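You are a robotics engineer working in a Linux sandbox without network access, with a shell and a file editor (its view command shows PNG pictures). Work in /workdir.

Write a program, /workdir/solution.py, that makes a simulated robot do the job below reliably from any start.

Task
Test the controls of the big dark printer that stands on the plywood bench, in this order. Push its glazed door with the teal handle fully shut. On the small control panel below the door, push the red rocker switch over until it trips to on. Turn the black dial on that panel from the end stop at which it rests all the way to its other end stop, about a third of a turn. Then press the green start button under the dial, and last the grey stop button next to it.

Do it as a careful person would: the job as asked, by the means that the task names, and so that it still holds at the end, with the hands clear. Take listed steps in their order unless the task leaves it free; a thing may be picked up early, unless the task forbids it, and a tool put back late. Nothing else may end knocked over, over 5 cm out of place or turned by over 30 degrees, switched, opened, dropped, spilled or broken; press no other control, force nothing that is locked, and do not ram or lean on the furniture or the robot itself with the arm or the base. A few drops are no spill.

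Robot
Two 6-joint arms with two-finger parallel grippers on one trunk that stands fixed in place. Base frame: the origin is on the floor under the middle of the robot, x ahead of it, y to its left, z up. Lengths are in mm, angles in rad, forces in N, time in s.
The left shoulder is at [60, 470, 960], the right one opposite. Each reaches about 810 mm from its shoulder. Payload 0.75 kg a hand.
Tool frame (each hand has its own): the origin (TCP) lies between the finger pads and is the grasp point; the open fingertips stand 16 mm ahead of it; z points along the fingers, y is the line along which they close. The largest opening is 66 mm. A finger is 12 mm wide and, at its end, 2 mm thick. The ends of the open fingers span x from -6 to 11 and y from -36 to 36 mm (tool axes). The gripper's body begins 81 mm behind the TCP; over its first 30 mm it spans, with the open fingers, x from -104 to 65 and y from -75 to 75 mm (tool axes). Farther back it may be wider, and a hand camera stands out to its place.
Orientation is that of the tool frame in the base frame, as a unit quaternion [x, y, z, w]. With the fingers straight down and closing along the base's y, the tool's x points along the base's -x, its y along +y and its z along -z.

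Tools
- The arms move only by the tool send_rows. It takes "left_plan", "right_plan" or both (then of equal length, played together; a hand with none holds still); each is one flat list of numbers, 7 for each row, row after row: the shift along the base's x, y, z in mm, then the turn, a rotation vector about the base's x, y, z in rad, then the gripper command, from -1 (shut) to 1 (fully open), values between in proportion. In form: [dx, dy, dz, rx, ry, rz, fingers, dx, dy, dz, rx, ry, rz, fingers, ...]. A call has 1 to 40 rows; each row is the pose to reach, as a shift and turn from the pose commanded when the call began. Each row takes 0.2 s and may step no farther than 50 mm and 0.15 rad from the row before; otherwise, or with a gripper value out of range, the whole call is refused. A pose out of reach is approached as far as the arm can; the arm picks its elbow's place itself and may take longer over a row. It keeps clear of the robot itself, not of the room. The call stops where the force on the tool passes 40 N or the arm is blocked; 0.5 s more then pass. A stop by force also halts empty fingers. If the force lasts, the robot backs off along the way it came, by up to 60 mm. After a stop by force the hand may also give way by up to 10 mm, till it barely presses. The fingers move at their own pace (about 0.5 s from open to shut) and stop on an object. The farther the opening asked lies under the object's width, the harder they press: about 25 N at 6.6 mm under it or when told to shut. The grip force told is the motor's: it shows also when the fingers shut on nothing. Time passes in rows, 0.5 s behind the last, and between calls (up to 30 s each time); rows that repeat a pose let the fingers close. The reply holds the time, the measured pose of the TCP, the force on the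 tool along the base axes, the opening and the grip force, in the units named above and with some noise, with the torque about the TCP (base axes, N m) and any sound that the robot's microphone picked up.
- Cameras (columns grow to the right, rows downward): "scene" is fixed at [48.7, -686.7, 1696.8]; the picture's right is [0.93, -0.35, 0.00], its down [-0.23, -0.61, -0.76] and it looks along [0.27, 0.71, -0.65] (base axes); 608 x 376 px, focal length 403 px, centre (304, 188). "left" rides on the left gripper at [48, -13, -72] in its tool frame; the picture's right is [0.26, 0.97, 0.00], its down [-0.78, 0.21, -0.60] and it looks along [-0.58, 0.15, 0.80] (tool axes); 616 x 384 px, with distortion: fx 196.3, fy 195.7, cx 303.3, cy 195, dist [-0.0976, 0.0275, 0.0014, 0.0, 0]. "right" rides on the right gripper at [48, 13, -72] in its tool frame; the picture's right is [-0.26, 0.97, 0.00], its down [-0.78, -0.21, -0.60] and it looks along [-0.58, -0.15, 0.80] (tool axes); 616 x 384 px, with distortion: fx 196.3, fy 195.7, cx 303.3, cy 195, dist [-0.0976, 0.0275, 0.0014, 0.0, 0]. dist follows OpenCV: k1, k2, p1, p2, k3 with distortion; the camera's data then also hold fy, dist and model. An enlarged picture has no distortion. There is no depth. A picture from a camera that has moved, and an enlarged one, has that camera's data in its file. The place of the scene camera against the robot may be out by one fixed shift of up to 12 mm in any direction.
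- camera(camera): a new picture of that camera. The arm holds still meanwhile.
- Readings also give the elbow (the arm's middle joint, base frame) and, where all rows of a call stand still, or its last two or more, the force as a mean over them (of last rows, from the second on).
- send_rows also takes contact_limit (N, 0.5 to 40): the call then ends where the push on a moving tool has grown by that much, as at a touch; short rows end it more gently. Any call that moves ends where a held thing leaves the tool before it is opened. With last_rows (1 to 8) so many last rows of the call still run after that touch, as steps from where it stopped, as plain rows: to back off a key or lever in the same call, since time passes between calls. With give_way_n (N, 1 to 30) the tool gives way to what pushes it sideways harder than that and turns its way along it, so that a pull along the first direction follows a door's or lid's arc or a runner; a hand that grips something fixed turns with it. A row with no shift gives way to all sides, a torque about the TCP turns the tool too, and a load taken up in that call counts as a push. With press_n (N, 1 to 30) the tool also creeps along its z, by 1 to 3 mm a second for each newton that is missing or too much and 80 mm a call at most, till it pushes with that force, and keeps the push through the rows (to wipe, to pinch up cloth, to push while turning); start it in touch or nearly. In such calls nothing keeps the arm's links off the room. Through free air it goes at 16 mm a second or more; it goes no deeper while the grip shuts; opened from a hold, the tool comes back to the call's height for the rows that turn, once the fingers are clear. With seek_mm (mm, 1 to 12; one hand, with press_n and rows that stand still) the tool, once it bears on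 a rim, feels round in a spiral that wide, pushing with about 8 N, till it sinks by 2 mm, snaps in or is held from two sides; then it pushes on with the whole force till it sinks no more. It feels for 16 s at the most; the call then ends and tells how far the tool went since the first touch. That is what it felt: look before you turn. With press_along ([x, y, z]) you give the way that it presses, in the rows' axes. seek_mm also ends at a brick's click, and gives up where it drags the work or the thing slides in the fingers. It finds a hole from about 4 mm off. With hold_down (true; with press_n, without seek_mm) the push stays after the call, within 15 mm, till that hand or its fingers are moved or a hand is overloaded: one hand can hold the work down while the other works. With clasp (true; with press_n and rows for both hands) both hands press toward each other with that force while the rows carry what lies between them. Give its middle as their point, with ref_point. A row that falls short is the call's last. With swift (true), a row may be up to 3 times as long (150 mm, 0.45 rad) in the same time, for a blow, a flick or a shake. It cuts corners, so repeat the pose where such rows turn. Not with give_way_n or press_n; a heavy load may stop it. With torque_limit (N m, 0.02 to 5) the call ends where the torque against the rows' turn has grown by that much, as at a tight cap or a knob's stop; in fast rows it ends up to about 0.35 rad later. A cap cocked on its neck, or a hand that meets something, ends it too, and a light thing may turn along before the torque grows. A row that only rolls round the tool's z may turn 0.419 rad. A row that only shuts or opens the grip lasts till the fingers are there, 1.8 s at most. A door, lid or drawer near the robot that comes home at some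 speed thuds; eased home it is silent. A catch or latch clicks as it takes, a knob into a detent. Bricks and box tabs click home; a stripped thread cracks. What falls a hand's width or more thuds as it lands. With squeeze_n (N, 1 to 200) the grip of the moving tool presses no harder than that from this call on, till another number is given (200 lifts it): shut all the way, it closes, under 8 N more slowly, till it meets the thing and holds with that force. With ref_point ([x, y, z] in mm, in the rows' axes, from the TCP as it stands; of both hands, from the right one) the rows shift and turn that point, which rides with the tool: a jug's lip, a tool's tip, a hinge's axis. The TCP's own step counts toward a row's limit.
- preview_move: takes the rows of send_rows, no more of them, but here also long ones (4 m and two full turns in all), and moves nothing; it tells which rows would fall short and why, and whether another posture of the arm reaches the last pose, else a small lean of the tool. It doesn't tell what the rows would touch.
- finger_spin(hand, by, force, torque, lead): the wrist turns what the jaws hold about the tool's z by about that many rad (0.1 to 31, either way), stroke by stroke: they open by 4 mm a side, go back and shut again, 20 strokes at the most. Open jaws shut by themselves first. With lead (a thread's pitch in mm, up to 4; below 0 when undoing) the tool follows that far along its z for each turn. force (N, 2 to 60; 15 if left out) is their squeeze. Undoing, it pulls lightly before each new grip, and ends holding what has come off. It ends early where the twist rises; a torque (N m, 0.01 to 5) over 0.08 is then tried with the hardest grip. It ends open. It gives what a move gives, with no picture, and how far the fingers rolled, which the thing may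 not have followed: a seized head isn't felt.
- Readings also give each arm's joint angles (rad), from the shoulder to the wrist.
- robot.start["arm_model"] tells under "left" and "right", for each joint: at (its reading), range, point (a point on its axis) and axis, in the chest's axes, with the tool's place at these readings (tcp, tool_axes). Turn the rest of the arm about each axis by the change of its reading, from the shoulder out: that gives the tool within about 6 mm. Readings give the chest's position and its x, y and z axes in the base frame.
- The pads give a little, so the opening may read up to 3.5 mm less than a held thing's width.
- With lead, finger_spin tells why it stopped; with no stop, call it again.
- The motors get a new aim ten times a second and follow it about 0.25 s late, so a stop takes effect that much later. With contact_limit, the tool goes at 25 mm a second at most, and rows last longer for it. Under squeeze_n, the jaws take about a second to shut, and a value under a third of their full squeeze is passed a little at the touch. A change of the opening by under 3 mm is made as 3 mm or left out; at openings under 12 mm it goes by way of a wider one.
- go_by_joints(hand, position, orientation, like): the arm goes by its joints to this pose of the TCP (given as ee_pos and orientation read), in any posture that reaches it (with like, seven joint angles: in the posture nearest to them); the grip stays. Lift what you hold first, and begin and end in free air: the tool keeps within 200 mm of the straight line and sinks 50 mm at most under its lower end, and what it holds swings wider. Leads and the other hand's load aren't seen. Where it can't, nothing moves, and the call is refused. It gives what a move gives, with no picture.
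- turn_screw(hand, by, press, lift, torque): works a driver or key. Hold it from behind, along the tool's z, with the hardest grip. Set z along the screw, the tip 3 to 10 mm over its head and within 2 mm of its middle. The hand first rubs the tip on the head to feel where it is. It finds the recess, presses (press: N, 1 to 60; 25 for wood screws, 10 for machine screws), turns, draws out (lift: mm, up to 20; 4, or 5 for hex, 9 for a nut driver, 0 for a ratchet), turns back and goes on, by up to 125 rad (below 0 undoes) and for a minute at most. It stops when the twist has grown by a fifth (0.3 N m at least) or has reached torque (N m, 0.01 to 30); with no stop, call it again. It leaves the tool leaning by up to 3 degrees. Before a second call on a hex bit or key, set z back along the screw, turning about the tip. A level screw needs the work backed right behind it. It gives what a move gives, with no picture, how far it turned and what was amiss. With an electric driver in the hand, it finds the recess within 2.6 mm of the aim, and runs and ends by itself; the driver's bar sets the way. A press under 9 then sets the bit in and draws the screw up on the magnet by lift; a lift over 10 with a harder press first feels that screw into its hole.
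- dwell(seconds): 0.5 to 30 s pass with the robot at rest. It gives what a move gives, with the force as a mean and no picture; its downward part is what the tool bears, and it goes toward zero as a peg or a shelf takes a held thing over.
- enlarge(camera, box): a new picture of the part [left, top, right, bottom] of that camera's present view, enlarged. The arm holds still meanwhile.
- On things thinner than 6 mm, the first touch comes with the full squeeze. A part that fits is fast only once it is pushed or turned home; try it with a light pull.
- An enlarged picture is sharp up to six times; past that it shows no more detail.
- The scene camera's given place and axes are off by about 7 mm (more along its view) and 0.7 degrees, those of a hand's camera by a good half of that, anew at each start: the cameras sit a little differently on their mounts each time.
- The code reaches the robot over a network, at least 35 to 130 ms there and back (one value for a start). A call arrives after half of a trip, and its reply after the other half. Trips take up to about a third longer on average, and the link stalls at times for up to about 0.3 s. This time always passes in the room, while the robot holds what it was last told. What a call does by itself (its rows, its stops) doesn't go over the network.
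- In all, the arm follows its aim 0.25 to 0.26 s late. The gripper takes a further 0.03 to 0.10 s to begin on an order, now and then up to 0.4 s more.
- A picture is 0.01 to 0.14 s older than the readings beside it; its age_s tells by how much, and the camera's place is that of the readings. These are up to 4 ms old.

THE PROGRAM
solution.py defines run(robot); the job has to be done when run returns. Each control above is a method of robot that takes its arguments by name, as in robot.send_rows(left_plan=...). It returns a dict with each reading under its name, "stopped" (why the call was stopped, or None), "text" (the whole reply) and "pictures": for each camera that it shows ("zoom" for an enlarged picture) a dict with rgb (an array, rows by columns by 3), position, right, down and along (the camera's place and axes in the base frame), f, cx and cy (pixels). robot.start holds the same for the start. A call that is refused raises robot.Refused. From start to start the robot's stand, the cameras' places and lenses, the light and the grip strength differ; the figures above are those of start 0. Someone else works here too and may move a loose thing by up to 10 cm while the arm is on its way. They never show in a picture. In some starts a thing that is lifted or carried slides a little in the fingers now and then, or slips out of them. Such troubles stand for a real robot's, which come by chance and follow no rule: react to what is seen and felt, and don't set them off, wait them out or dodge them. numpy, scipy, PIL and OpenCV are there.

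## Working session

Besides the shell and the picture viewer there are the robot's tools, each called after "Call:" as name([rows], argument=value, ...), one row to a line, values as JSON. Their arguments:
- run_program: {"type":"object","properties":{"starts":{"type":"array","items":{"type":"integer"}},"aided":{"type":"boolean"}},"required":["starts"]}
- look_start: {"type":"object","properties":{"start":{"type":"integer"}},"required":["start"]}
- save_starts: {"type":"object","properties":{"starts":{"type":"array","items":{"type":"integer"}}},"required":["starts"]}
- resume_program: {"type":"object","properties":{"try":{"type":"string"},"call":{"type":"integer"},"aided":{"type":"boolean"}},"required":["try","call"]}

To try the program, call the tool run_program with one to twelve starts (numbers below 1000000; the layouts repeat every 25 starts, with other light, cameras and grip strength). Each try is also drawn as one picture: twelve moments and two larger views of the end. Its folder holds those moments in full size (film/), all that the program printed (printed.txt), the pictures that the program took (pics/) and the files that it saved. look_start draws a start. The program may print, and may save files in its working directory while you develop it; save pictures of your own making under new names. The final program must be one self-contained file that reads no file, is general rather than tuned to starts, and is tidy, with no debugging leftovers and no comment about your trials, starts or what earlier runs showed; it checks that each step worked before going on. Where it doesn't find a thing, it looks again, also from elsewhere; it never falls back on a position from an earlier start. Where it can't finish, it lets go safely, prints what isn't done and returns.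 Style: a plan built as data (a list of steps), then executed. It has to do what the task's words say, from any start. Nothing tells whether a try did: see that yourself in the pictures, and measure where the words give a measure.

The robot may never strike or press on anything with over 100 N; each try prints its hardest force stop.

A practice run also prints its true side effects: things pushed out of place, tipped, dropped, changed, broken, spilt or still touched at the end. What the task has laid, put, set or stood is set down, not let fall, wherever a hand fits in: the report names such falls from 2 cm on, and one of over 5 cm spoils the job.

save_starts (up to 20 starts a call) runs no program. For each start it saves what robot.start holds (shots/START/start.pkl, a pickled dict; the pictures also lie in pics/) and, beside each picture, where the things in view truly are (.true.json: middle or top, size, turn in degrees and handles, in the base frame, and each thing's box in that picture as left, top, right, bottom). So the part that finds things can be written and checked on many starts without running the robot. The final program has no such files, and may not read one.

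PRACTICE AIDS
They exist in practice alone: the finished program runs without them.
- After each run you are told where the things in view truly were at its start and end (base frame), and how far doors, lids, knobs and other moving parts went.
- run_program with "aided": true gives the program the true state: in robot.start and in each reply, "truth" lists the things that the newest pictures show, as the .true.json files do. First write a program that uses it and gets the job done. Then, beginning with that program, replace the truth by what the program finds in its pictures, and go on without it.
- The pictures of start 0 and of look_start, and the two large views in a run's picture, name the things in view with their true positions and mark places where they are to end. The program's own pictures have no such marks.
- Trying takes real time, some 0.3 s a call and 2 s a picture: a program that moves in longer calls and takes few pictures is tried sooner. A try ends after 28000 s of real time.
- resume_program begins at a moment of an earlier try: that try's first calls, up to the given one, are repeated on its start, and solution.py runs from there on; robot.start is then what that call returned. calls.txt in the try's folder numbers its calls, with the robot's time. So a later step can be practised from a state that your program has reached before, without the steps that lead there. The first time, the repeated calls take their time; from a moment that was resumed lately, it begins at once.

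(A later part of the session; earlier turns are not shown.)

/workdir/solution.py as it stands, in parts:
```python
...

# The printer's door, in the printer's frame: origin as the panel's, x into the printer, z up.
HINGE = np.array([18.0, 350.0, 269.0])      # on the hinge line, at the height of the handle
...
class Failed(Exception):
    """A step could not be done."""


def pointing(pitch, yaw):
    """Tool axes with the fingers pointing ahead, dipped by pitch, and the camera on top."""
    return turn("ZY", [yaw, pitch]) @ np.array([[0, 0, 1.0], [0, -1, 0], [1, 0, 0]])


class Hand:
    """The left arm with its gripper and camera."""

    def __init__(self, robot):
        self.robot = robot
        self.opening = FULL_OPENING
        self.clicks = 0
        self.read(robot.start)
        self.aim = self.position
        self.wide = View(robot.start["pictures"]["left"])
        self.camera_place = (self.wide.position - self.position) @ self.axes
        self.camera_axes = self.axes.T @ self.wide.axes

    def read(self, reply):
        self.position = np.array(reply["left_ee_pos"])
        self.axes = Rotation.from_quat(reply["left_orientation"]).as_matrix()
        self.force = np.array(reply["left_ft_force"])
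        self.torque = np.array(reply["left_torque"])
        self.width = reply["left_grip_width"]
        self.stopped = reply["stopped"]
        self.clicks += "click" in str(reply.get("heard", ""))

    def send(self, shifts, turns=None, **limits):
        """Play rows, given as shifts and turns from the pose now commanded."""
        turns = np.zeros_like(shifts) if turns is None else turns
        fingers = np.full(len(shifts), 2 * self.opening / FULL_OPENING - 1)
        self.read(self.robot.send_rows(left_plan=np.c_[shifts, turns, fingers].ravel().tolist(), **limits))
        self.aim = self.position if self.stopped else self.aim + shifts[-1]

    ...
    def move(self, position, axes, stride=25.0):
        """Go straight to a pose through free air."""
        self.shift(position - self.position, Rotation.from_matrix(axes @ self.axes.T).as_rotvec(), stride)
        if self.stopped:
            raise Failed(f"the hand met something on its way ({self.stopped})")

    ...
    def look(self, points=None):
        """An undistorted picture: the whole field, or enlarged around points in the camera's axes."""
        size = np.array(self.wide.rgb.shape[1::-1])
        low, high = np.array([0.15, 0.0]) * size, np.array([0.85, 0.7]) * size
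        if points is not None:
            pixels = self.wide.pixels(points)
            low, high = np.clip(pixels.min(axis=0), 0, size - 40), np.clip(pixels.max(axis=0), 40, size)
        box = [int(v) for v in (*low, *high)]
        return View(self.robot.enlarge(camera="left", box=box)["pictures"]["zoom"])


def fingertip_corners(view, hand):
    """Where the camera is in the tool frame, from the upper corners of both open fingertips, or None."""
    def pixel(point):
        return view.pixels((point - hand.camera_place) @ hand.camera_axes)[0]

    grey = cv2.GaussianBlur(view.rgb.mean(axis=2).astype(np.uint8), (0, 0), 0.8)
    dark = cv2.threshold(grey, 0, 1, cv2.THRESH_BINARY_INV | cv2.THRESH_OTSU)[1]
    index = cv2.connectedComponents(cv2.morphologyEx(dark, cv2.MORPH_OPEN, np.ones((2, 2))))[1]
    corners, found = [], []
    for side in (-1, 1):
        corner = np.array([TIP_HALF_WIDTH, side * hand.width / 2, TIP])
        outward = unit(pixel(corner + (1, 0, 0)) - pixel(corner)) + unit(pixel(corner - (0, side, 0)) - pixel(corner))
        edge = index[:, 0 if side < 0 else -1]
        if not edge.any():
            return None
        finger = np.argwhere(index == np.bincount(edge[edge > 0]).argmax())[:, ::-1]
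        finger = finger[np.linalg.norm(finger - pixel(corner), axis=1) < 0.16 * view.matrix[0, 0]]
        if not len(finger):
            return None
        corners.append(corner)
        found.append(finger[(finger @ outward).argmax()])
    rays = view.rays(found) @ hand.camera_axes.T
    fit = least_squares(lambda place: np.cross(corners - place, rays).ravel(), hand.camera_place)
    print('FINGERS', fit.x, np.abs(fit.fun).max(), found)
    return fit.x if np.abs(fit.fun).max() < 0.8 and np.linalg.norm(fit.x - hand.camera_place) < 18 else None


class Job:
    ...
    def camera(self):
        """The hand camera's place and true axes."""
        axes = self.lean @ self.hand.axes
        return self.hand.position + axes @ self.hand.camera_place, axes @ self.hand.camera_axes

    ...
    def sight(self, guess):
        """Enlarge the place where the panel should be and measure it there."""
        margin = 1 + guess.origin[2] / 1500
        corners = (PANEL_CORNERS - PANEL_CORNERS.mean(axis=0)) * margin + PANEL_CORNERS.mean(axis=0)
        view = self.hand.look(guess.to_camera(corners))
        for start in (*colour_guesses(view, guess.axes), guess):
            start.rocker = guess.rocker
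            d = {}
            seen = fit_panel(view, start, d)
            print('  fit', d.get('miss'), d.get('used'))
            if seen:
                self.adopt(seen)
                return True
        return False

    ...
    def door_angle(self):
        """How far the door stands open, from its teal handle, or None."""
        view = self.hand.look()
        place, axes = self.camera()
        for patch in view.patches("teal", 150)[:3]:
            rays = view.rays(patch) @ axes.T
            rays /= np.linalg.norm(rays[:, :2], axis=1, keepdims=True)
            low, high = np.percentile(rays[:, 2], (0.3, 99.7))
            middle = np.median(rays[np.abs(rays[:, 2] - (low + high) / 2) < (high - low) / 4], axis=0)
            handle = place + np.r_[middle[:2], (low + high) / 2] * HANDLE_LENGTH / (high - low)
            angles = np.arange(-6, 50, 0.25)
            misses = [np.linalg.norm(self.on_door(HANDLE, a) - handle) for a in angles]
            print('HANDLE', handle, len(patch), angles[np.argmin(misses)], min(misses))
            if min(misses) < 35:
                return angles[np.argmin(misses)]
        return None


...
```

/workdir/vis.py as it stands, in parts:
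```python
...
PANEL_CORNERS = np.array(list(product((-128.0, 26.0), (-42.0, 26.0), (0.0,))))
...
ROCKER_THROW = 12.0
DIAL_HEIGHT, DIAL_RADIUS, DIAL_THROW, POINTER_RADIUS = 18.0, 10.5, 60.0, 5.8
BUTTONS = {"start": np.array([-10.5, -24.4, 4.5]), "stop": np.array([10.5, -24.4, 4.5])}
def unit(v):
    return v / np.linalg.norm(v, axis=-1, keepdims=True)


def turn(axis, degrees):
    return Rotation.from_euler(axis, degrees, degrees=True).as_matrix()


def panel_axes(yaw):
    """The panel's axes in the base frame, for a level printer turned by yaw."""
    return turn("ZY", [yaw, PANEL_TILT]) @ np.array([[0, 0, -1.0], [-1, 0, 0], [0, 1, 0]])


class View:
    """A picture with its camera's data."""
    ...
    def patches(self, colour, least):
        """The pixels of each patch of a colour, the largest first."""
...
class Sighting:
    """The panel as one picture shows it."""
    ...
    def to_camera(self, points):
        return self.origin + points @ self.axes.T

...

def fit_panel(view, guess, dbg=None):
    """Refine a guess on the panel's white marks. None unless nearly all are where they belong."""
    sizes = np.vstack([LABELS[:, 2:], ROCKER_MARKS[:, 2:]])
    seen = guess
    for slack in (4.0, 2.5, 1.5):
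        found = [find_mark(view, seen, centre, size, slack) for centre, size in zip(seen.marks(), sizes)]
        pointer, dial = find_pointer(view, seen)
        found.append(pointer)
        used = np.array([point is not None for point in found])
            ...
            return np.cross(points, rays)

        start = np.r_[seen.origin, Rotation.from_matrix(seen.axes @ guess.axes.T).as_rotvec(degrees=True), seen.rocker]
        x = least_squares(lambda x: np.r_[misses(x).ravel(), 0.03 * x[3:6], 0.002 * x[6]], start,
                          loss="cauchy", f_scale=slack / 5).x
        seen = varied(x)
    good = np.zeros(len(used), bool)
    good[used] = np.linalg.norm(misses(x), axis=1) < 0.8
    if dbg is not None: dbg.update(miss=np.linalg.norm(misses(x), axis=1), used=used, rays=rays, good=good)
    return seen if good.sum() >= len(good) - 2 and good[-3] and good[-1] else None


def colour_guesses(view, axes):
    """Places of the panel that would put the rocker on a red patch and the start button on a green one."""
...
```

```bash
cd /workdir && cp vis.py vis_old.py && cp mot.py mot_old.py && python - <<'E'
s=open('vis.py').read()
s=s.replace("def fit_panel(view, guess, dbg=None):","def fit_panel(view, guess):")
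s=s.replace("    if dbg is not None: dbg.update(miss=np.linalg.norm(misses(x), axis=1), used=used, rays=rays, good=good)\n","    DBG.update(miss=np.linalg.norm(misses(x), axis=1), used=used, rays=rays, good=good)\n")
open('vis.py','w').write(s)
E
cat > mot.py <<'E'


# The printer's door, in the printer's frame: origin as the panel's, x into the printer, z up.
HINGE = np.array([18.0, 350.0, 269.0])      # on the hinge line, at the height of the handle
HANDLE = np.array([-25.0, -405.5, 0.0])     # middle of the handle's bar from there, door shut
HANDLE_LENGTH = 122.0
PUSH_SPOT = np.array([0.0, -350.0, 0.0])    # on the pane beside the handle

# The left hand, in its tool frame.
FINGERTIP = np.array([3.5, 0.0, 16.0])      # middle of the shut fingers' end
ROLL_POINT = np.array([0.5, 0.0, 16.0])     # between the fingers' ends, on the wrist's axis
TIP_HALF_WIDTH = 4.9
FULL_OPENING = 66.0
FACING = np.array([[0, 1, 0], [1, 0, 0], [0, 0, -1.0]])     # tool axes square to the panel, in its frame

# Poses near the trunk, clear of the door's swing: position, pitch, yaw.
STAGING = np.array([180.0, 330.0, 1170.0])
FLOOR_VIEWS = [((230, 290, 1070), 48, 0), ((220, 230, 1070), 55, -10), ((220, 160, 1070), 62, -10)]
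PANEL_VIEWS = [((215, 170, 1040), 25, -5), ((215, 90, 1040), 25, -10), ((215, 270, 1040), 25, 0)]

ROCKER_SPOT = np.array([-112.0, -1.5, 10.5])
DIAL_SPOT = np.array([0.0, 0.0, 8.0])
DIAL_OPENING = 35.0
VIEW_HEIGHT = 70.0


class Failed(Exception):
    """A step could not be done."""


def pointing(pitch, yaw):
    """Tool axes with the fingers pointing ahead, dipped by pitch, and the camera on top."""
    return turn("ZY", [yaw, pitch]) @ np.array([[0, 0, 1.0], [0, -1, 0], [1, 0, 0]])


def spin_between(start, end):
    return Rotation.from_matrix(end @ start.T).as_rotvec()


class Hand:
    """The left arm with its gripper and camera."""

    def __init__(self, robot):
        self.robot = robot
        self.opening = FULL_OPENING
        self.clicks = 0
        self.read(robot.start)
        self.aim = self.position
        self.slack = np.zeros((2, 3))
        self.wide = View(robot.start["pictures"]["left"])
        self.camera_place = (self.wide.position - self.position) @ self.axes
        self.camera_axes = self.axes.T @ self.wide.axes

    def read(self, reply):
        self.position = np.array(reply["left_ee_pos"])
        self.axes = Rotation.from_quat(reply["left_orientation"]).as_matrix()
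        self.force = np.array(reply["left_ft_force"])
        self.width = reply["left_grip_width"]
        self.stopped = reply["stopped"]
        self.clicks += "click" in str(reply.get("heard", ""))

    def send(self, shifts, turns=None, **limits):
        """Play rows, given as shifts and turns from the pose now commanded."""
        turns = np.zeros_like(shifts) if turns is None else turns
        fingers = np.full(len(shifts), 2 * self.opening / FULL_OPENING - 1)
        self.read(self.robot.send_rows(left_plan=np.c_[shifts, turns, fingers].ravel().tolist(), **limits))
        self.aim = self.position if self.stopped else self.aim + shifts[-1]

    def shift(self, shift, spin=(0, 0, 0), stride=25.0, swing=0.1, **limits):
        rows = max(np.linalg.norm(shift) / stride, np.linalg.norm(spin) / swing, 1)
        rows = min(int(np.ceil(rows)), 39)
        parts = np.minimum(np.arange(1, rows + 2) / rows, 1)
        self.send(np.outer(parts, shift), np.outer(parts, spin), **limits)

    def move(self, position, axes):
        """Go straight to a pose through free air."""
        self.shift(position - self.position, spin_between(self.axes, axes))
        if self.stopped:
            raise Failed(f"the hand met something on its way ({self.stopped})")

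    def grip(self, opening):
        self.opening = opening
        self.send(np.zeros((4, 3)))

    def measure_slack(self):
        """Reverse a forward move, and note how much of the command the joints' friction swallows."""
        position, axes, back = self.position, self.axes, -40 * self.axes[:, 2]
        self.shift(back)
        self.slack = np.array([back - (self.position - position), spin_between(self.axes, axes)])

    def take_up(self, share):
        """Take up a share of the slack, so that the hand can go back without sagging."""
        self.shift(*(share * self.slack))

    def push(self, way, step, travel, most):
        """Press in small steps till there is a click and then a firm stop. True if so."""
        start, free, clicks, at_click = self.position, self.force, self.clicks, None
        for _ in range(int((travel + most) / step)):
            load = self.force - free
            resistance = -load @ way
            if self.clicks > clicks and at_click is None:
                at_click = resistance
            if at_click is not None and (resistance > at_click + 5 or self.stopped):
                return True
            if resistance > most or (self.position - start) @ way > travel or self.stopped:
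                break
            self.shift(step * way + 0.25 * (load + resistance * way))
        return False

    def look(self, points=None):
        """An undistorted picture: the whole field, or enlarged around points in the camera's axes."""
        size = np.array(self.wide.rgb.shape[1::-1])
        low, high = np.array([0.15, 0.0]) * size, np.array([0.85, 0.7]) * size
        if points is not None:
            pixels = self.wide.pixels(points)
            low, high = np.clip(pixels.min(axis=0), 0, size - 40), np.clip(pixels.max(axis=0), 40, size)
        box = [int(v) for v in (*low, *high)]
        return View(self.robot.enlarge(camera="left", box=box)["pictures"]["zoom"])


def camera_from_fingertips(view, hand):
    """Where the camera is in the tool frame, from the upper corners of both open fingertips, or None."""
    def pixel(point):
        return view.pixels((point - hand.camera_place) @ hand.camera_axes)[0]

    grey = cv2.GaussianBlur(view.rgb.mean(axis=2).astype(np.uint8), (0, 0), 0.8)
    dark = cv2.threshold(grey, 0, 1, cv2.THRESH_BINARY_INV | cv2.THRESH_OTSU)[1]
    index = cv2.connectedComponents(cv2.morphologyEx(dark, cv2.MORPH_OPEN, np.ones((2, 2))))[1]
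    corners, found = [], []
    for side in (-1, 1):
        corner = FINGERTIP + (TIP_HALF_WIDTH, side * hand.width / 2, 0)
        outward = unit(pixel(corner + (1, 0, 0)) - pixel(corner)) + unit(pixel(corner - (0, side, 0)) - pixel(corner))
        edge = index[:, 0 if side < 0 else -1]
        if not edge.any():
            return None
        finger = np.argwhere(index == np.bincount(edge[edge > 0]).argmax())[:, ::-1]
        finger = finger[np.linalg.norm(finger - pixel(corner), axis=1) < 0.16 * view.matrix[0, 0]]
        if not len(finger):
            return None
        corners.append(corner)
        found.append(finger[(finger @ outward).argmax()])
    rays = view.rays(found) @ hand.camera_axes.T
    fit = least_squares(lambda place: np.cross(corners - place, rays).ravel(), hand.camera_place)
    DBG.update(fingers=(fit.x, np.abs(fit.fun).max(), found))
    return fit.x if np.abs(fit.fun).max() < 0.8 and np.linalg.norm(fit.x - hand.camera_place) < 18 else None


class Job:
    def __init__(self, robot):
        self.hand = Hand(robot)
        self.seen = None        # latest sighting of the panel
        self.yaw = 0.0          # of the printer
        self.origin = None      # of the panel, where the arm's readings put it
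        self.lean = np.eye(3)   # turns the tool's axes as read into its true axes
        self.track = []
        self.dial_stop = None

    def panel(self):
        return panel_axes(self.yaw)

    def camera(self):
        """The hand camera's place and true axes."""
        axes = self.lean @ self.hand.axes
        return self.hand.position + axes @ self.hand.camera_place, axes @ self.hand.camera_axes

    def expected(self):
        place, axes = self.camera()
        return Sighting((self.origin - place) @ axes, axes.T @ self.panel(), self.seen.rocker, self.seen.dial)

    def adopt(self, seen):
        hand = self.hand
        self.seen = seen
        in_tool = hand.camera_axes @ seen.axes
        tcp = -(hand.camera_place + hand.camera_axes @ seen.origin) @ in_tool
        right = hand.axes @ in_tool[:, 0]
        self.yaw = np.degrees(np.arctan2(right[0], -right[1]))
        if tcp[2] < 160:
            self.track.append((panel_axes(0) @ tcp, hand.position))
            true, read = ((p - p.mean(axis=0))[:, :2] @ (1, 1j) for p in map(np.array, zip(*self.track)))
            self.yaw = np.degrees(np.angle(np.vdot(true, read) + 200 * np.exp(1j * np.radians(self.yaw))))
        self.lean = self.panel() @ (hand.axes @ in_tool).T
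        self.origin = hand.position - self.panel() @ tcp

    def sight(self, guess):
        """Enlarge the place where the panel should be and measure it there."""
        margin = 1 + guess.origin[2] / 1500
        corners = (PANEL_CORNERS - PANEL_CORNERS.mean(axis=0)) * margin + PANEL_CORNERS.mean(axis=0)
        view = self.hand.look(guess.to_camera(corners))
        for start, side in product((guess, *colour_guesses(view, guess.axes)), (1, -1)):
            start.rocker = side * np.copysign(ROCKER_THROW, guess.rocker)
            seen = fit_panel(view, start)
            if seen:
                self.adopt(seen)
                return True
        return False

    def locate(self):
        """Measure the panel where it is expected, or else search the whole field for it."""
        if self.seen and self.sight(self.expected()):
            return True
        view = self.hand.look()
        return any(self.sight(guess) for guess in colour_guesses(view, view.axes.T @ self.panel()))

    def on_door(self, point, angle):
        return self.origin + turn("z", self.yaw) @ (HINGE + turn("z", -angle) @ point)

    def door_angle(self):
        """How far the door stands open, from its teal handle, or None."""
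        view = self.hand.look()
        place, axes = self.camera()
        for patch in view.patches("teal", 150)[:3]:
            rays = view.rays(patch) @ axes.T
            rays /= np.linalg.norm(rays[:, :2], axis=1, keepdims=True)
            low, high = np.percentile(rays[:, 2], (0.3, 99.7))
            middle = np.median(rays[np.abs(rays[:, 2] - (low + high) / 2) < (high - low) / 4], axis=0)
            handle = place + np.r_[middle[:2], (low + high) / 2] * HANDLE_LENGTH / (high - low)
            angles = np.arange(-6, 50, 0.25)
            misses = [np.linalg.norm(self.on_door(HANDLE, a) - handle) for a in angles]
            DBG.update(handle=(handle, len(patch), angles[np.argmin(misses)], min(misses)))
            if min(misses) < 35:
                return angles[np.argmin(misses)]
        return None

    def go(self, spot, height, roll=0.0, point=FINGERTIP):
        """Bring a point of the hand to this height over a spot of the panel."""
        axes = self.panel() @ FACING @ turn("z", roll)
        self.hand.move(self.origin + self.panel() @ (*spot[:2], height) - axes @ point, self.lean.T @ axes)

    def survey(self, spot):
        """Measure the panel from close over a spot, low enough for the shut fingers to hide nothing."""
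        for across, extra in ((spot[0], 0), (-40, 10), (-70, 25)):
            for height in (40, 20, 0):
                self.go((across, min(spot[1], -14)), VIEW_HEIGHT + extra + height)
                self.hand.opening = 0
            if self.locate():
                return
        raise Failed("the panel was not recognised from close by")

    def descend(self, spot, roll=0.0, point=FINGERTIP):
        """Close in on a spot in shrinking steps, each of which corrects the last."""
        for height in (58, 44, 31, 20, 11, 5, 0):
            self.go(spot, spot[2] + height, roll, point)

    def back_out(self, share=1.0):
        self.hand.take_up(share)
        self.hand.shift(45 * self.panel()[:, 2], stride=12)

    def poke(self, spot, most):
        """Press a spot of the panel with the shut fingers and come away. True if it clicked home."""
        self.descend(spot + (0, 0, 4))
        aim = self.hand.aim
        clicked = self.hand.push(-self.panel()[:, 2], 1.0, 13, most)
        self.hand.shift(aim - self.hand.aim)
        self.back_out()
        return clicked

    def measure_fingers(self):
        hand = self.hand
        hand.move(STAGING, hand.axes)
        hand.move(STAGING, pointing(90, 90))
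        around = FINGERTIP + np.array(list(product((-15, 20), (-46, 46), (0,))))
        for position, pitch, yaw in FLOOR_VIEWS:
            hand.move(np.array(position), pointing(pitch, yaw))
            place = camera_from_fingertips(hand.look((around - hand.camera_place) @ hand.camera_axes), hand)
            if place is not None:
                hand.camera_place = place
                return True
        return False

    def find_panel(self):
        for position, pitch, yaw in PANEL_VIEWS:
            self.hand.move(np.array(position), pointing(pitch, yaw))
            if self.locate():
                return True
        return False

    def shut_door(self):
        hand = self.hand
        for aside, yaw in ((130, -15), (180, -25), (90, -5)):
            hand.move(self.on_door(HANDLE, 0) * (0, 1, 1) + (190, aside, 30), pointing(0, yaw))
            angle = self.door_angle()
            if angle is not None:
                break
        else:
            raise Failed("the door's handle was not found")
        hand.opening = 0
        axes = pointing(10, self.yaw - angle / 2)
        arc = np.array([self.on_door(PUSH_SPOT, a) - axes @ FINGERTIP for a in np.linspace(angle + 9, 5.5, 25)])
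        hand.move(arc[0], self.lean.T @ axes)
        hand.send(arc[1:] - arc[0])
        way = turn("z", self.yaw)[:, 0]
        shut = hand.push(way, 2.0, 55, 35)
        hand.shift(-70 * way)
        return shut

    def face_panel(self):
        self.hand.move(self.on_door(HANDLE, 0) + (-150, 110, -60), pointing(10, -5))
        for height in (140, 115):
            self.go((-50, -14), height)
        found = self.locate()
        self.go((-50, -14), 90)
        self.hand.measure_slack()
        return found

    def switch_on(self):
        self.survey(ROCKER_SPOT)
        self.poke(ROCKER_SPOT, 22)
        self.survey(DIAL_SPOT)
        return self.seen.rocker > 0

    def turn_dial(self):
        hand = self.hand
        self.dial_stop = self.dial_stop or -np.copysign(DIAL_THROW, self.seen.dial)
        sweep = self.dial_stop - self.seen.dial + np.copysign(14, self.dial_stop)
        hand.opening = DIAL_OPENING
        self.descend(DIAL_SPOT, -sweep / 2, ROLL_POINT)
        hand.take_up(0.5)
        hand.grip(0)
        if abs(hand.width - 2 * DIAL_RADIUS) < 4:
            hand.shift((0, 0, 0), hand.axes[:, 2] * np.radians(sweep), swing=0.06, torque_limit=0.3)
        hand.grip(DIAL_OPENING)
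        self.back_out(0.5)
        self.survey(BUTTONS["start"])
        return abs(self.seen.dial - self.dial_stop) < 3

    def press(self, button):
        self.survey(BUTTONS[button])
        return self.poke(BUTTONS[button], 15)

    def check(self):
        self.survey(DIAL_SPOT)
        return self.seen.rocker > 0 and abs(self.seen.dial - self.dial_stop) < 4

    def withdraw(self):
        hand = self.hand
        hand.shift(-80 * hand.axes[:, 2])
        hand.grip(FULL_OPENING)


PLAN = [
    ("find the fingertips in the hand camera", Job.measure_fingers),
    ("find the control panel", Job.find_panel),
    ("push the door shut", Job.shut_door),
    ("go down to the panel", Job.face_panel),
    ("switch the power on", Job.switch_on),
    ("turn the dial to its other end stop", Job.turn_dial),
    ("press the start button", Job.press, "start"),
    ("press the stop button", Job.press, "stop"),
    ("check that switch and dial have stayed", Job.check),
]


def run(robot):
    job = Job(robot)
    for number, (name, action, *arguments) in enumerate(PLAN):
        try:
            if not any(action(job, *arguments) for _ in range(3)):
                raise Failed("it did not work in three attempts")
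        except (Failed, robot.Refused) as reason:
            print(f"Could not {name}: {reason}.")
            print("Not done:", "; ".join(step[0] for step in PLAN[number:]))
            break
    else:
        print("All steps are done.")
    job.withdraw()
E
cat > shim.py <<'E'


import pickle as _pickle
DBG = {}
np.set_printoptions(precision=2, suppress=True, linewidth=200)
_J = []
class Spy:
    def __init__(s, robot):
        s._r = robot; s.start = robot.start; s.Refused = robot.Refused; s.log = []; s.last = robot.start; s.n = 0
    def __getattr__(s, name):
        def call(**k):
            r = getattr(s._r, name)(**k); s.n += 1
            if 'left_ee_pos' in r:
                s.last = r
                tip = ''
                if _J and _J[0].origin is not None:
                    j = _J[0]; ax = j.lean @ Rotation.from_quat(r['left_orientation']).as_matrix()
                    t = (np.array(r['left_ee_pos']) + ax @ FINGERTIP - j.origin) @ j.panel()
                    if t[2] < 125 and t[1] < 60: tip = 'tip %s Fp %s Tz %.2f' % (t.round(1), (np.array(r['left_ft_force']) @ j.panel()).round(1), np.array(r['left_torque']) @ ax[:, 2])
                print('  #%d' % s.n, 't', r['time'], tip or 'p %s F %s' % (r['left_ee_pos'], r['left_ft_force']), 'w', r['left_grip_width'], r['left_grip_force'], 'j6', r['left_joint angles'][6], r.get('heard', ''), (r['stopped'] or '')[:110])
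            elif r.get('pictures'):
                s.log.append([s.n, {k: v for k, v in s.last.items() if k.startswith('left_')}, r['pictures'], r.get('truth'), None])
                if r.get('truth'):
                    print('  #%d' % s.n, 'truth', {t['name'][14:]: t['now'] for t in r['truth'] if t['name'].startswith('bench printer') and 'now' in t and ('door' in t['name'] or 'butt' in t['name'] or 'dial' in t['name'] or 'switch' in t['name'])})
            return r
        return call
def _after(owner, name, fn):
    old = getattr(owner, name) if not isinstance(owner, dict) else owner[name]
    def new(*a, **k):
        r = old(*a, **k); fn(r, *a); return r
    if isinstance(owner, dict): owner[name] = new
    else: setattr(owner, name, new)
def _seen(r, j, seen):
    j.hand.robot.log[-1][4] = (seen.origin, seen.axes, seen.rocker, seen.dial, DBG['used'], DBG['good'], DBG['rays'])
    print('SEEN yaw %.2f' % j.yaw, 'origin', j.origin, 'lean', Rotation.from_matrix(j.lean).as_rotvec(degrees=True), 'rocker %.1f dial %.1f' % (seen.rocker, seen.dial))
_after(Job, '__init__', lambda r, j, *a: _J.append(j))
_after(Job, 'adopt', _seen)
_after(Job, 'door_angle', lambda r, *a: print('HANDLE', DBG.pop('handle', None)))
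_after(Hand, 'measure_slack', lambda r, h: print('SLACK', h.slack[0] @ _J[0].panel(), np.degrees(h.slack[1])))
_after(Hand, 'push', lambda r, *a: print('PUSH', r))
_after(globals(), 'camera_from_fingertips', lambda r, *a: print('FINGERS', DBG.pop('fingers', None)))
_after(globals(), 'fit_panel', lambda r, *a: print('  fit', r is not None, DBG.pop('miss', None), ''.join(str(int(u)) for u in DBG.get('used', []))))
def _named(name, f):
    def g(*a):
        print('STEP', name); r = f(*a); print('STEP', name, '->', r); return r
    return g
PLAN = [(s[0], _named(s[0], s[1]), *s[2:]) for s in PLAN]
_run = run
def run(robot):
    spy = Spy(robot)
    try:
        _run(spy)
    finally:
        _pickle.dump(spy.log, open('log.pkl', 'wb'))
E
cat vis.py mot.py shim.py > solution.py && python -c "import solution"
```

```text
(no output)
```

Call:
run_program(starts=[2,1], aided=true)

```text
start 2: the program ran to its end; ended at 185 s after 145 calls; force stops 2, the hardest at 40 N; side effects: none; picture: runs/011_start2/film.png
truly, at the start (base frame, mm): bench printer door middle [489.0, 158.0, 1142.0], turned to 25.0 degrees (shut 0.0, open 120.0); bench printer power switch middle [553.0, 116.0, 832.0], turned to -12.0 degrees (shut -12.0, open 12.0); bench printer file dial middle [551.0, 4.0, 846.0], turned to -60.0 degrees (shut -60.0, open 60.0); bench printer start button middle [552.0, 14.0, 820.0], slid to -0.0 (shut 0.0, open 2.0); bench printer stop button middle [552.0, -7.0, 820.0], slid to -0.0 (shut 0.0, open 2.0); lower left cabinet door middle [540.0, -568.0, 1094.0], turned to 0.0 degrees (shut 0.0, open 112.0); printer two door middle [590.0, -541.0, 1095.0], turned to 0.0 degrees (shut 0.0, open 88.0)
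truly, at the end (base frame, mm): bench printer door middle [580.0, 139.0, 1142.0], turned to -0.0 degrees (shut 0.0, open 120.0); bench printer power switch middle [554.0, 116.0, 834.0], turned to 12.0 degrees (shut -12.0, open 12.0); bench printer file dial middle [551.0, 4.0, 846.0], turned to 59.9 degrees (shut -60.0, open 60.0); bench printer start button middle [552.0, 14.0, 820.0], slid to -0.0 (shut 0.0, open 2.0); bench printer stop button middle [552.0, -7.0, 820.0], slid to -0.0 (shut 0.0, open 2.0); memory stick middle [572.0, -46.0, 851.0], turned 90.0 degrees; lower left cabinet door middle [540.0, -568.0, 1094.0], turned to 0.0 degrees (shut 0.0, open 112.0); printer two door middle [590.0, -541.0, 1095.0], turned to 0.0 degrees (shut 0.0, open 88.0); smoked side pane middle [750.0, -235.0, 921.0], turned -90.0 degrees; black spare panel middle [747.0, -245.0, 901.0], turned -90.0 degrees
truly, parts that move: bench printer door turns from 0 (shut) to 120 (open) degrees: 25 at the start, -0 to 25 on the way, -0 at the end; bench printer power switch turns from -12 (shut) to 12 (open) degrees: -12 at the start, -12 to 12 on the way, 12 at the end; bench printer file dial turns from -60 (shut) to 60 (open) degrees: -60 at the start, -60 to 60 on the way, 59.9 at the end; bench printer start button slides from 0 (shut) to 2 (open) mm: -0 at the start, -0 to 2 on the way, -0 at the end; bench printer stop button slides from 0 (shut) to 2 (open) mm: -0 at the start, -0 to 2 on the way, -0 at the end; lower left cabinet door turns from 0 (shut) to 112 (open) degrees: 0 at the start, 0 to 0 on the way, 0 at the end; printer two door turns from 0 (shut) to 88 (open) degrees: 0 at the start, 0 to 0 on the way, 0 at the end; bench printer print head slides from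 -280 (shut) to 15 (open) mm: 0 at the start, 0 to 0 on the way, 0 at the end
.1  11.4] Tz 0.01 w 0.0 17.2 j6 -1.098  
  #124 t 161.5 tip [  9.6 -25.1   8.8] Fp [-19.7   4.2  16.6] Tz -0.12 w 0.0 17.3 j6 -1.091  
  #125 t 162.5 tip [  9.6 -24.8   8.5] Fp [-11.4   4.    9.7] Tz -0.08 w 0.0 17.2 j6 -1.091  
  #126 t 163.6 tip [ 11.7 -24.4   7. ] Fp [-20.    5.3  13.3] Tz 0.01 w 0.0 17.2 j6 -1.1  
  #127 t 164.6 tip [ 11.9 -24.3   6.7] Fp [-20.2   4.4  14.4] Tz -0.02 w 0.0 17.4 j6 -1.1  
  #128 t 165.6 tip [ 11.8 -23.9   6.6] Fp [-19.6   4.4  15.2] Tz -0.03 w 0.0 17.5 j6 -1.1  
  #129 t 166.6 tip [ 12.  -23.7   4.2] Fp [-20.3   4.3  15.3] Tz 0.01 w 0.0 18.0 j6 -1.103  
  #130 t 167.6 tip [ 12.  -23.4   3.8] Fp [-21.2   4.3  14.7] Tz 0.05 w 0.0 17.1 j6 -1.103  
  #131 t 168.7 tip [ 12.1 -23.5   3.7] Fp [-9.6  3.1  8.7] Tz -0.08 w 0.0 17.0 j6 -1.103  
  #132 t 169.8 tip [ 13.6 -23.8   2.1] Fp [-23.1   5.4  16.7] Tz 0.04 w 0.0 16.3 j6 -1.115 click 
  #133 t 170.8 tip [ 13.7 -23.8   2. ] Fp [-18.1   4.3  15. ] Tz 0.03 w 0.0 17.1 j6 -1.115  
  #134 t 171.8 tip [ 13.6 -23.9   1.8] Fp [-24.9   4.9  20.8] Tz 0.03 w 0.0 17.6 j6 -1.119  
  #135 t 172.8 tip [ 13.7 -23.8   1.7] Fp [-13.2   4.7  16.5] Tz -0.11 w 0.0 17.2 j6 -1.117  
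  #136 t 173.9 tip [ 15.2 -23.4   2.3] Fp [ 1.9 -0.9  0.4] Tz 0.01 w 0.3 0.1 j6 -1.126  stopped in row 2 (left hand): the force on the tool passed its limit at 40 N (the readings are from after the 
PUSH True
  #137 t 175.0 tip [ 16.  -24.6   3.6] Fp [-14.7   4.5   8.7] Tz 0.13 w 0.3 0.7 j6 -1.119  
  #138 t 176.0 tip [ 13.9 -32.7   5.7] Fp [ 22.1  -7.1 -16.7] Tz -0.05 w 0.0 0.0 j6 -1.084  
  #139 t 177.6 tip [ 13.7 -32.2  50.3] Fp [ 20.6  -8.7 -13.4] Tz -0.06 w 0.0 0.0 j6 -1.011  
STEP press the stop button -> True
STEP check that switch and dial have stayed
  #140 t 179.0 tip [  4.5  -7.7 110.1] Fp [ 19.9  -7.  -11.2] Tz 0.11 w 0.0 0.1 j6 -0.972  
  #141 t 180.1 tip [-0.5 -5.2 95.6] Fp [-0.3 -1.3  1.3] Tz -0.08 w 0.0 0.1 j6 -0.967  
  #142 t 181.3 tip [ 0.6 -4.  71.7] Fp [-12.8   3.4   8.8] Tz -0.09 w 0.0 0.0 j6 -0.979  
  #143 truth {'door': -0.0, 'power switch': 12.0, 'file dial': 59.9, 'start button': -0.0, 'stop button': -0.0}
  fit True [0.13 0.14 0.49 0.35 0.11 5.84 0.15 0.2  0.75] 111111111
SEEN yaw -1.36 origin [548.05 -13.76 847.88] lean [-1.43  0.54  2.56] rocker 10.2 dial 60.3
STEP check that switch and dial have stayed -> True
All steps are done.
  #144 t 183.5 p [387.1, -6.2, 866.9] F [7.0, -18.3, -9.5] w 0.0 0.1 j6 -0.923  
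  #145 t 185.3 p [386.8, -5.1, 867.0] F [5.3, -13.6, -9.2] w 65.7 0.1 j6 -0.92

start 1: the program ran to its end; ended at 54 s after 41 calls; force stops 1, the hardest at 48 N; side effects: none; picture: runs/011_start1/film.png
truly, at the start (base frame, mm): bench printer door middle [389.0, 208.0, 1142.0], turned to 25.0 degrees (shut 0.0, open 120.0); bench printer power switch middle [453.0, 166.0, 832.0], turned to -12.0 degrees (shut -12.0, open 12.0); bench printer file dial middle [451.0, 54.0, 846.0], turned to -60.0 degrees (shut -60.0, open 60.0); bench printer start button middle [452.0, 64.0, 820.0], slid to -0.0 (shut 0.0, open 2.0); bench printer stop button middle [452.0, 43.0, 820.0], slid to -0.0 (shut 0.0, open 2.0); lower left cabinet door middle [440.0, -518.0, 1094.0], turned to 0.0 degrees (shut 0.0, open 112.0); printer two door middle [490.0, -491.0, 1095.0], turned to 0.0 degrees (shut 0.0, open 88.0); printer two print head middle [635.0, -581.0, 1240.0], slid to 0.0 (shut -216.0, open 26.0); printer two gantry middle [670.0, -486.0, 1220.0], slid to 0.0 (shut -70.0, open 210.0); printer two heated bed middle [675.0, -473.0, 935.0], slid to -0.0 (shut -54.0, open 214.0); bench printer gantry middle [625.0, 193.0, 1297.0], slid to 0.0 (shut -35.0, open 325.0)
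truly, at the end (base frame, mm): bench printer door middle [480.0, 189.0, 1142.0], turned to -0.0 degrees (shut 0.0, open 120.0); bench printer power switch middle [453.0, 166.0, 832.0], turned to -12.0 degrees (shut -12.0, open 12.0); bench printer file dial middle [451.0, 54.0, 846.0], turned to -60.0 degrees (shut -60.0, open 60.0); bench printer start button middle [452.0, 64.0, 820.0], slid to -0.0 (shut 0.0, open 2.0); bench printer stop button middle [452.0, 43.0, 820.0], slid to -0.0 (shut 0.0, open 2.0); lower left cabinet door middle [440.0, -518.0, 1094.0], turned to 0.0 degrees (shut 0.0, open 112.0); printer two door middle [490.0, -491.0, 1095.0], turned to 0.0 degrees (shut 0.0, open 88.0); memory stick middle [473.0, 4.0, 851.0], turned 90.0 degrees; printer two print head middle [635.0, -581.0, 1240.0], slid to 0.0 (shut -216.0, open 26.0); printer two gantry middle [670.0, -486.0, 1220.0], slid to 0.0 (shut -70.0, open 210.0); printer two heated bed middle [675.0, -473.0, 935.0], slid to -0.0 (shut -54.0, open 214.0)
truly, parts that move: bench printer door turns from 0 (shut) to 120 (open) degrees: 25 at the start, -0 to 25 on the way, -0 at the end; bench printer power switch turns from -12 (shut) to 12 (open) degrees: -12 at the start, -12 to -12 on the way, -12 at the end; bench printer file dial turns from -60 (shut) to 60 (open) degrees: -60 at the start, -60 to -60 on the way, -60 at the end; bench printer start button slides from 0 (shut) to 2 (open) mm: -0 at the start, -0 to -0 on the way, -0 at the end; bench printer stop button slides from 0 (shut) to 2 (open) mm: -0 at the start, -0 to -0 on the way, -0 at the end; lower left cabinet door turns from 0 (shut) to 112 (open) degrees: 0 at the start, 0 to 0 on the way, 0 at the end; printer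 two door turns from 0 (shut) to 88 (open) degrees: 0 at the start, 0 to 0 on the way, 0 at the end; printer two print head slides from -216 (shut) to 26 (open) mm: 0 at the start, 0 to 0 on the way, 0 at the end
0.0 20.4 j6 -1.326  
  #19 t 29.2 p [454.8, 83.1, 1120.2] F [-9.5, 13.0, -3.1] w 0.0 20.6 j6 -1.328  
  #20 t 30.1 p [456.9, 82.6, 1120.0] F [-10.5, 13.3, -2.5] w 0.0 20.5 j6 -1.33  
  #21 t 31.1 p [458.3, 82.7, 1120.1] F [-9.9, 12.8, -2.0] w 0.0 20.5 j6 -1.33  
  #22 t 32.0 p [459.4, 82.1, 1120.1] F [-12.5, 14.5, -4.4] w 0.0 20.3 j6 -1.333  
  #23 t 33.0 p [460.6, 81.9, 1120.2] F [-12.8, 11.8, -2.3] w 0.0 20.9 j6 -1.333  
  #24 t 33.9 p [461.5, 81.9, 1120.1] F [-16.4, 16.6, -2.9] w 0.0 20.0 j6 -1.333  
  #25 t 34.8 p [462.4, 81.7, 1120.0] F [-16.3, 16.7, -3.6] w 0.0 20.6 j6 -1.333  
  #26 t 35.8 p [463.1, 81.9, 1120.1] F [-19.6, 17.3, -4.0] w 0.0 21.0 j6 -1.333  
  #27 t 36.7 p [464.1, 81.7, 1119.9] F [-19.1, 14.6, -3.0] w 0.0 20.3 j6 -1.333  
  #28 t 37.6 p [465.3, 81.7, 1120.0] F [-18.5, 12.9, -1.8] w 0.0 20.3 j6 -1.332  
  #29 t 38.6 p [466.9, 81.9, 1120.0] F [-21.4, 15.2, -2.9] w 0.0 20.9 j6 -1.333  
  #30 t 39.5 p [469.1, 81.7, 1120.0] F [-20.6, 13.7, -3.5] w 0.0 20.9 j6 -1.335  
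  #31 t 40.5 p [470.9, 81.6, 1120.1] F [-18.0, 12.4, -2.2] w 0.0 20.7 j6 -1.335 click 
  #32 t 41.4 p [472.5, 81.7, 1120.0] F [-18.7, 13.6, -2.1] w 0.0 20.6 j6 -1.335  
  #33 t 42.4 p [473.7, 81.7, 1120.0] F [-22.7, 16.8, -4.5] w 0.0 20.1 j6 -1.337  
  #34 t 43.3 p [474.2, 81.6, 1120.0] F [-22.0, 10.7, -1.3] w 0.0 20.1 j6 -1.339  
  #35 t 44.2 p [474.3, 81.4, 1119.9] F [-29.6, 18.5, -3.9] w 0.0 20.2 j6 -1.339  
PUSH True
  #36 t 45.6 p [422.9, 80.7, 1109.3] F [9.7, -15.4, 0.9] w 0.0 20.1 j6 -1.3  
STEP push the door shut -> True
STEP go down to the panel
  #37 t 47.3 p [319.6, 133.5, 1063.2] F [4.8, -14.9, -2.7] w 0.0 20.3 j6 -1.03  
  #38 t 49.3 p [317.4, 125.8, 917.8] F [-2.0, 13.2, 9.0] w 0.0 20.7 j6 -0.649  
  #39 t 50.3 p [320.9, 116.9, 916.7] F [5.5, -12.9, 1.5] w 0.0 0.1 j6 -0.7  stopped in row 3 (left hand): the force on the tool passed its limit at 48 N (the readings are from after the 
Could not go down to the panel: the hand met something on its way (stopped in row 3 (left hand): the force on the tool passed its limit at 48 N (the readings are from after the stop) (hand on the robot's body); the commanded pose is now the measured one).
Not done: go down to the panel; switch the power on; turn the dial to its other end stop; press the start button; press the stop button; check that switch and dial have stayed
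  #40 t 51.8 p [242.1, 118.8, 927.9] F [2.0, -5.3, -9.3] w 0.0 0.1 j6 -0.73  
  #41 t 53.6 p [241.9, 119.6, 928.9] F [0.8, -1.9, -5.3] w 65.7 0.0 j6 -0.731
```

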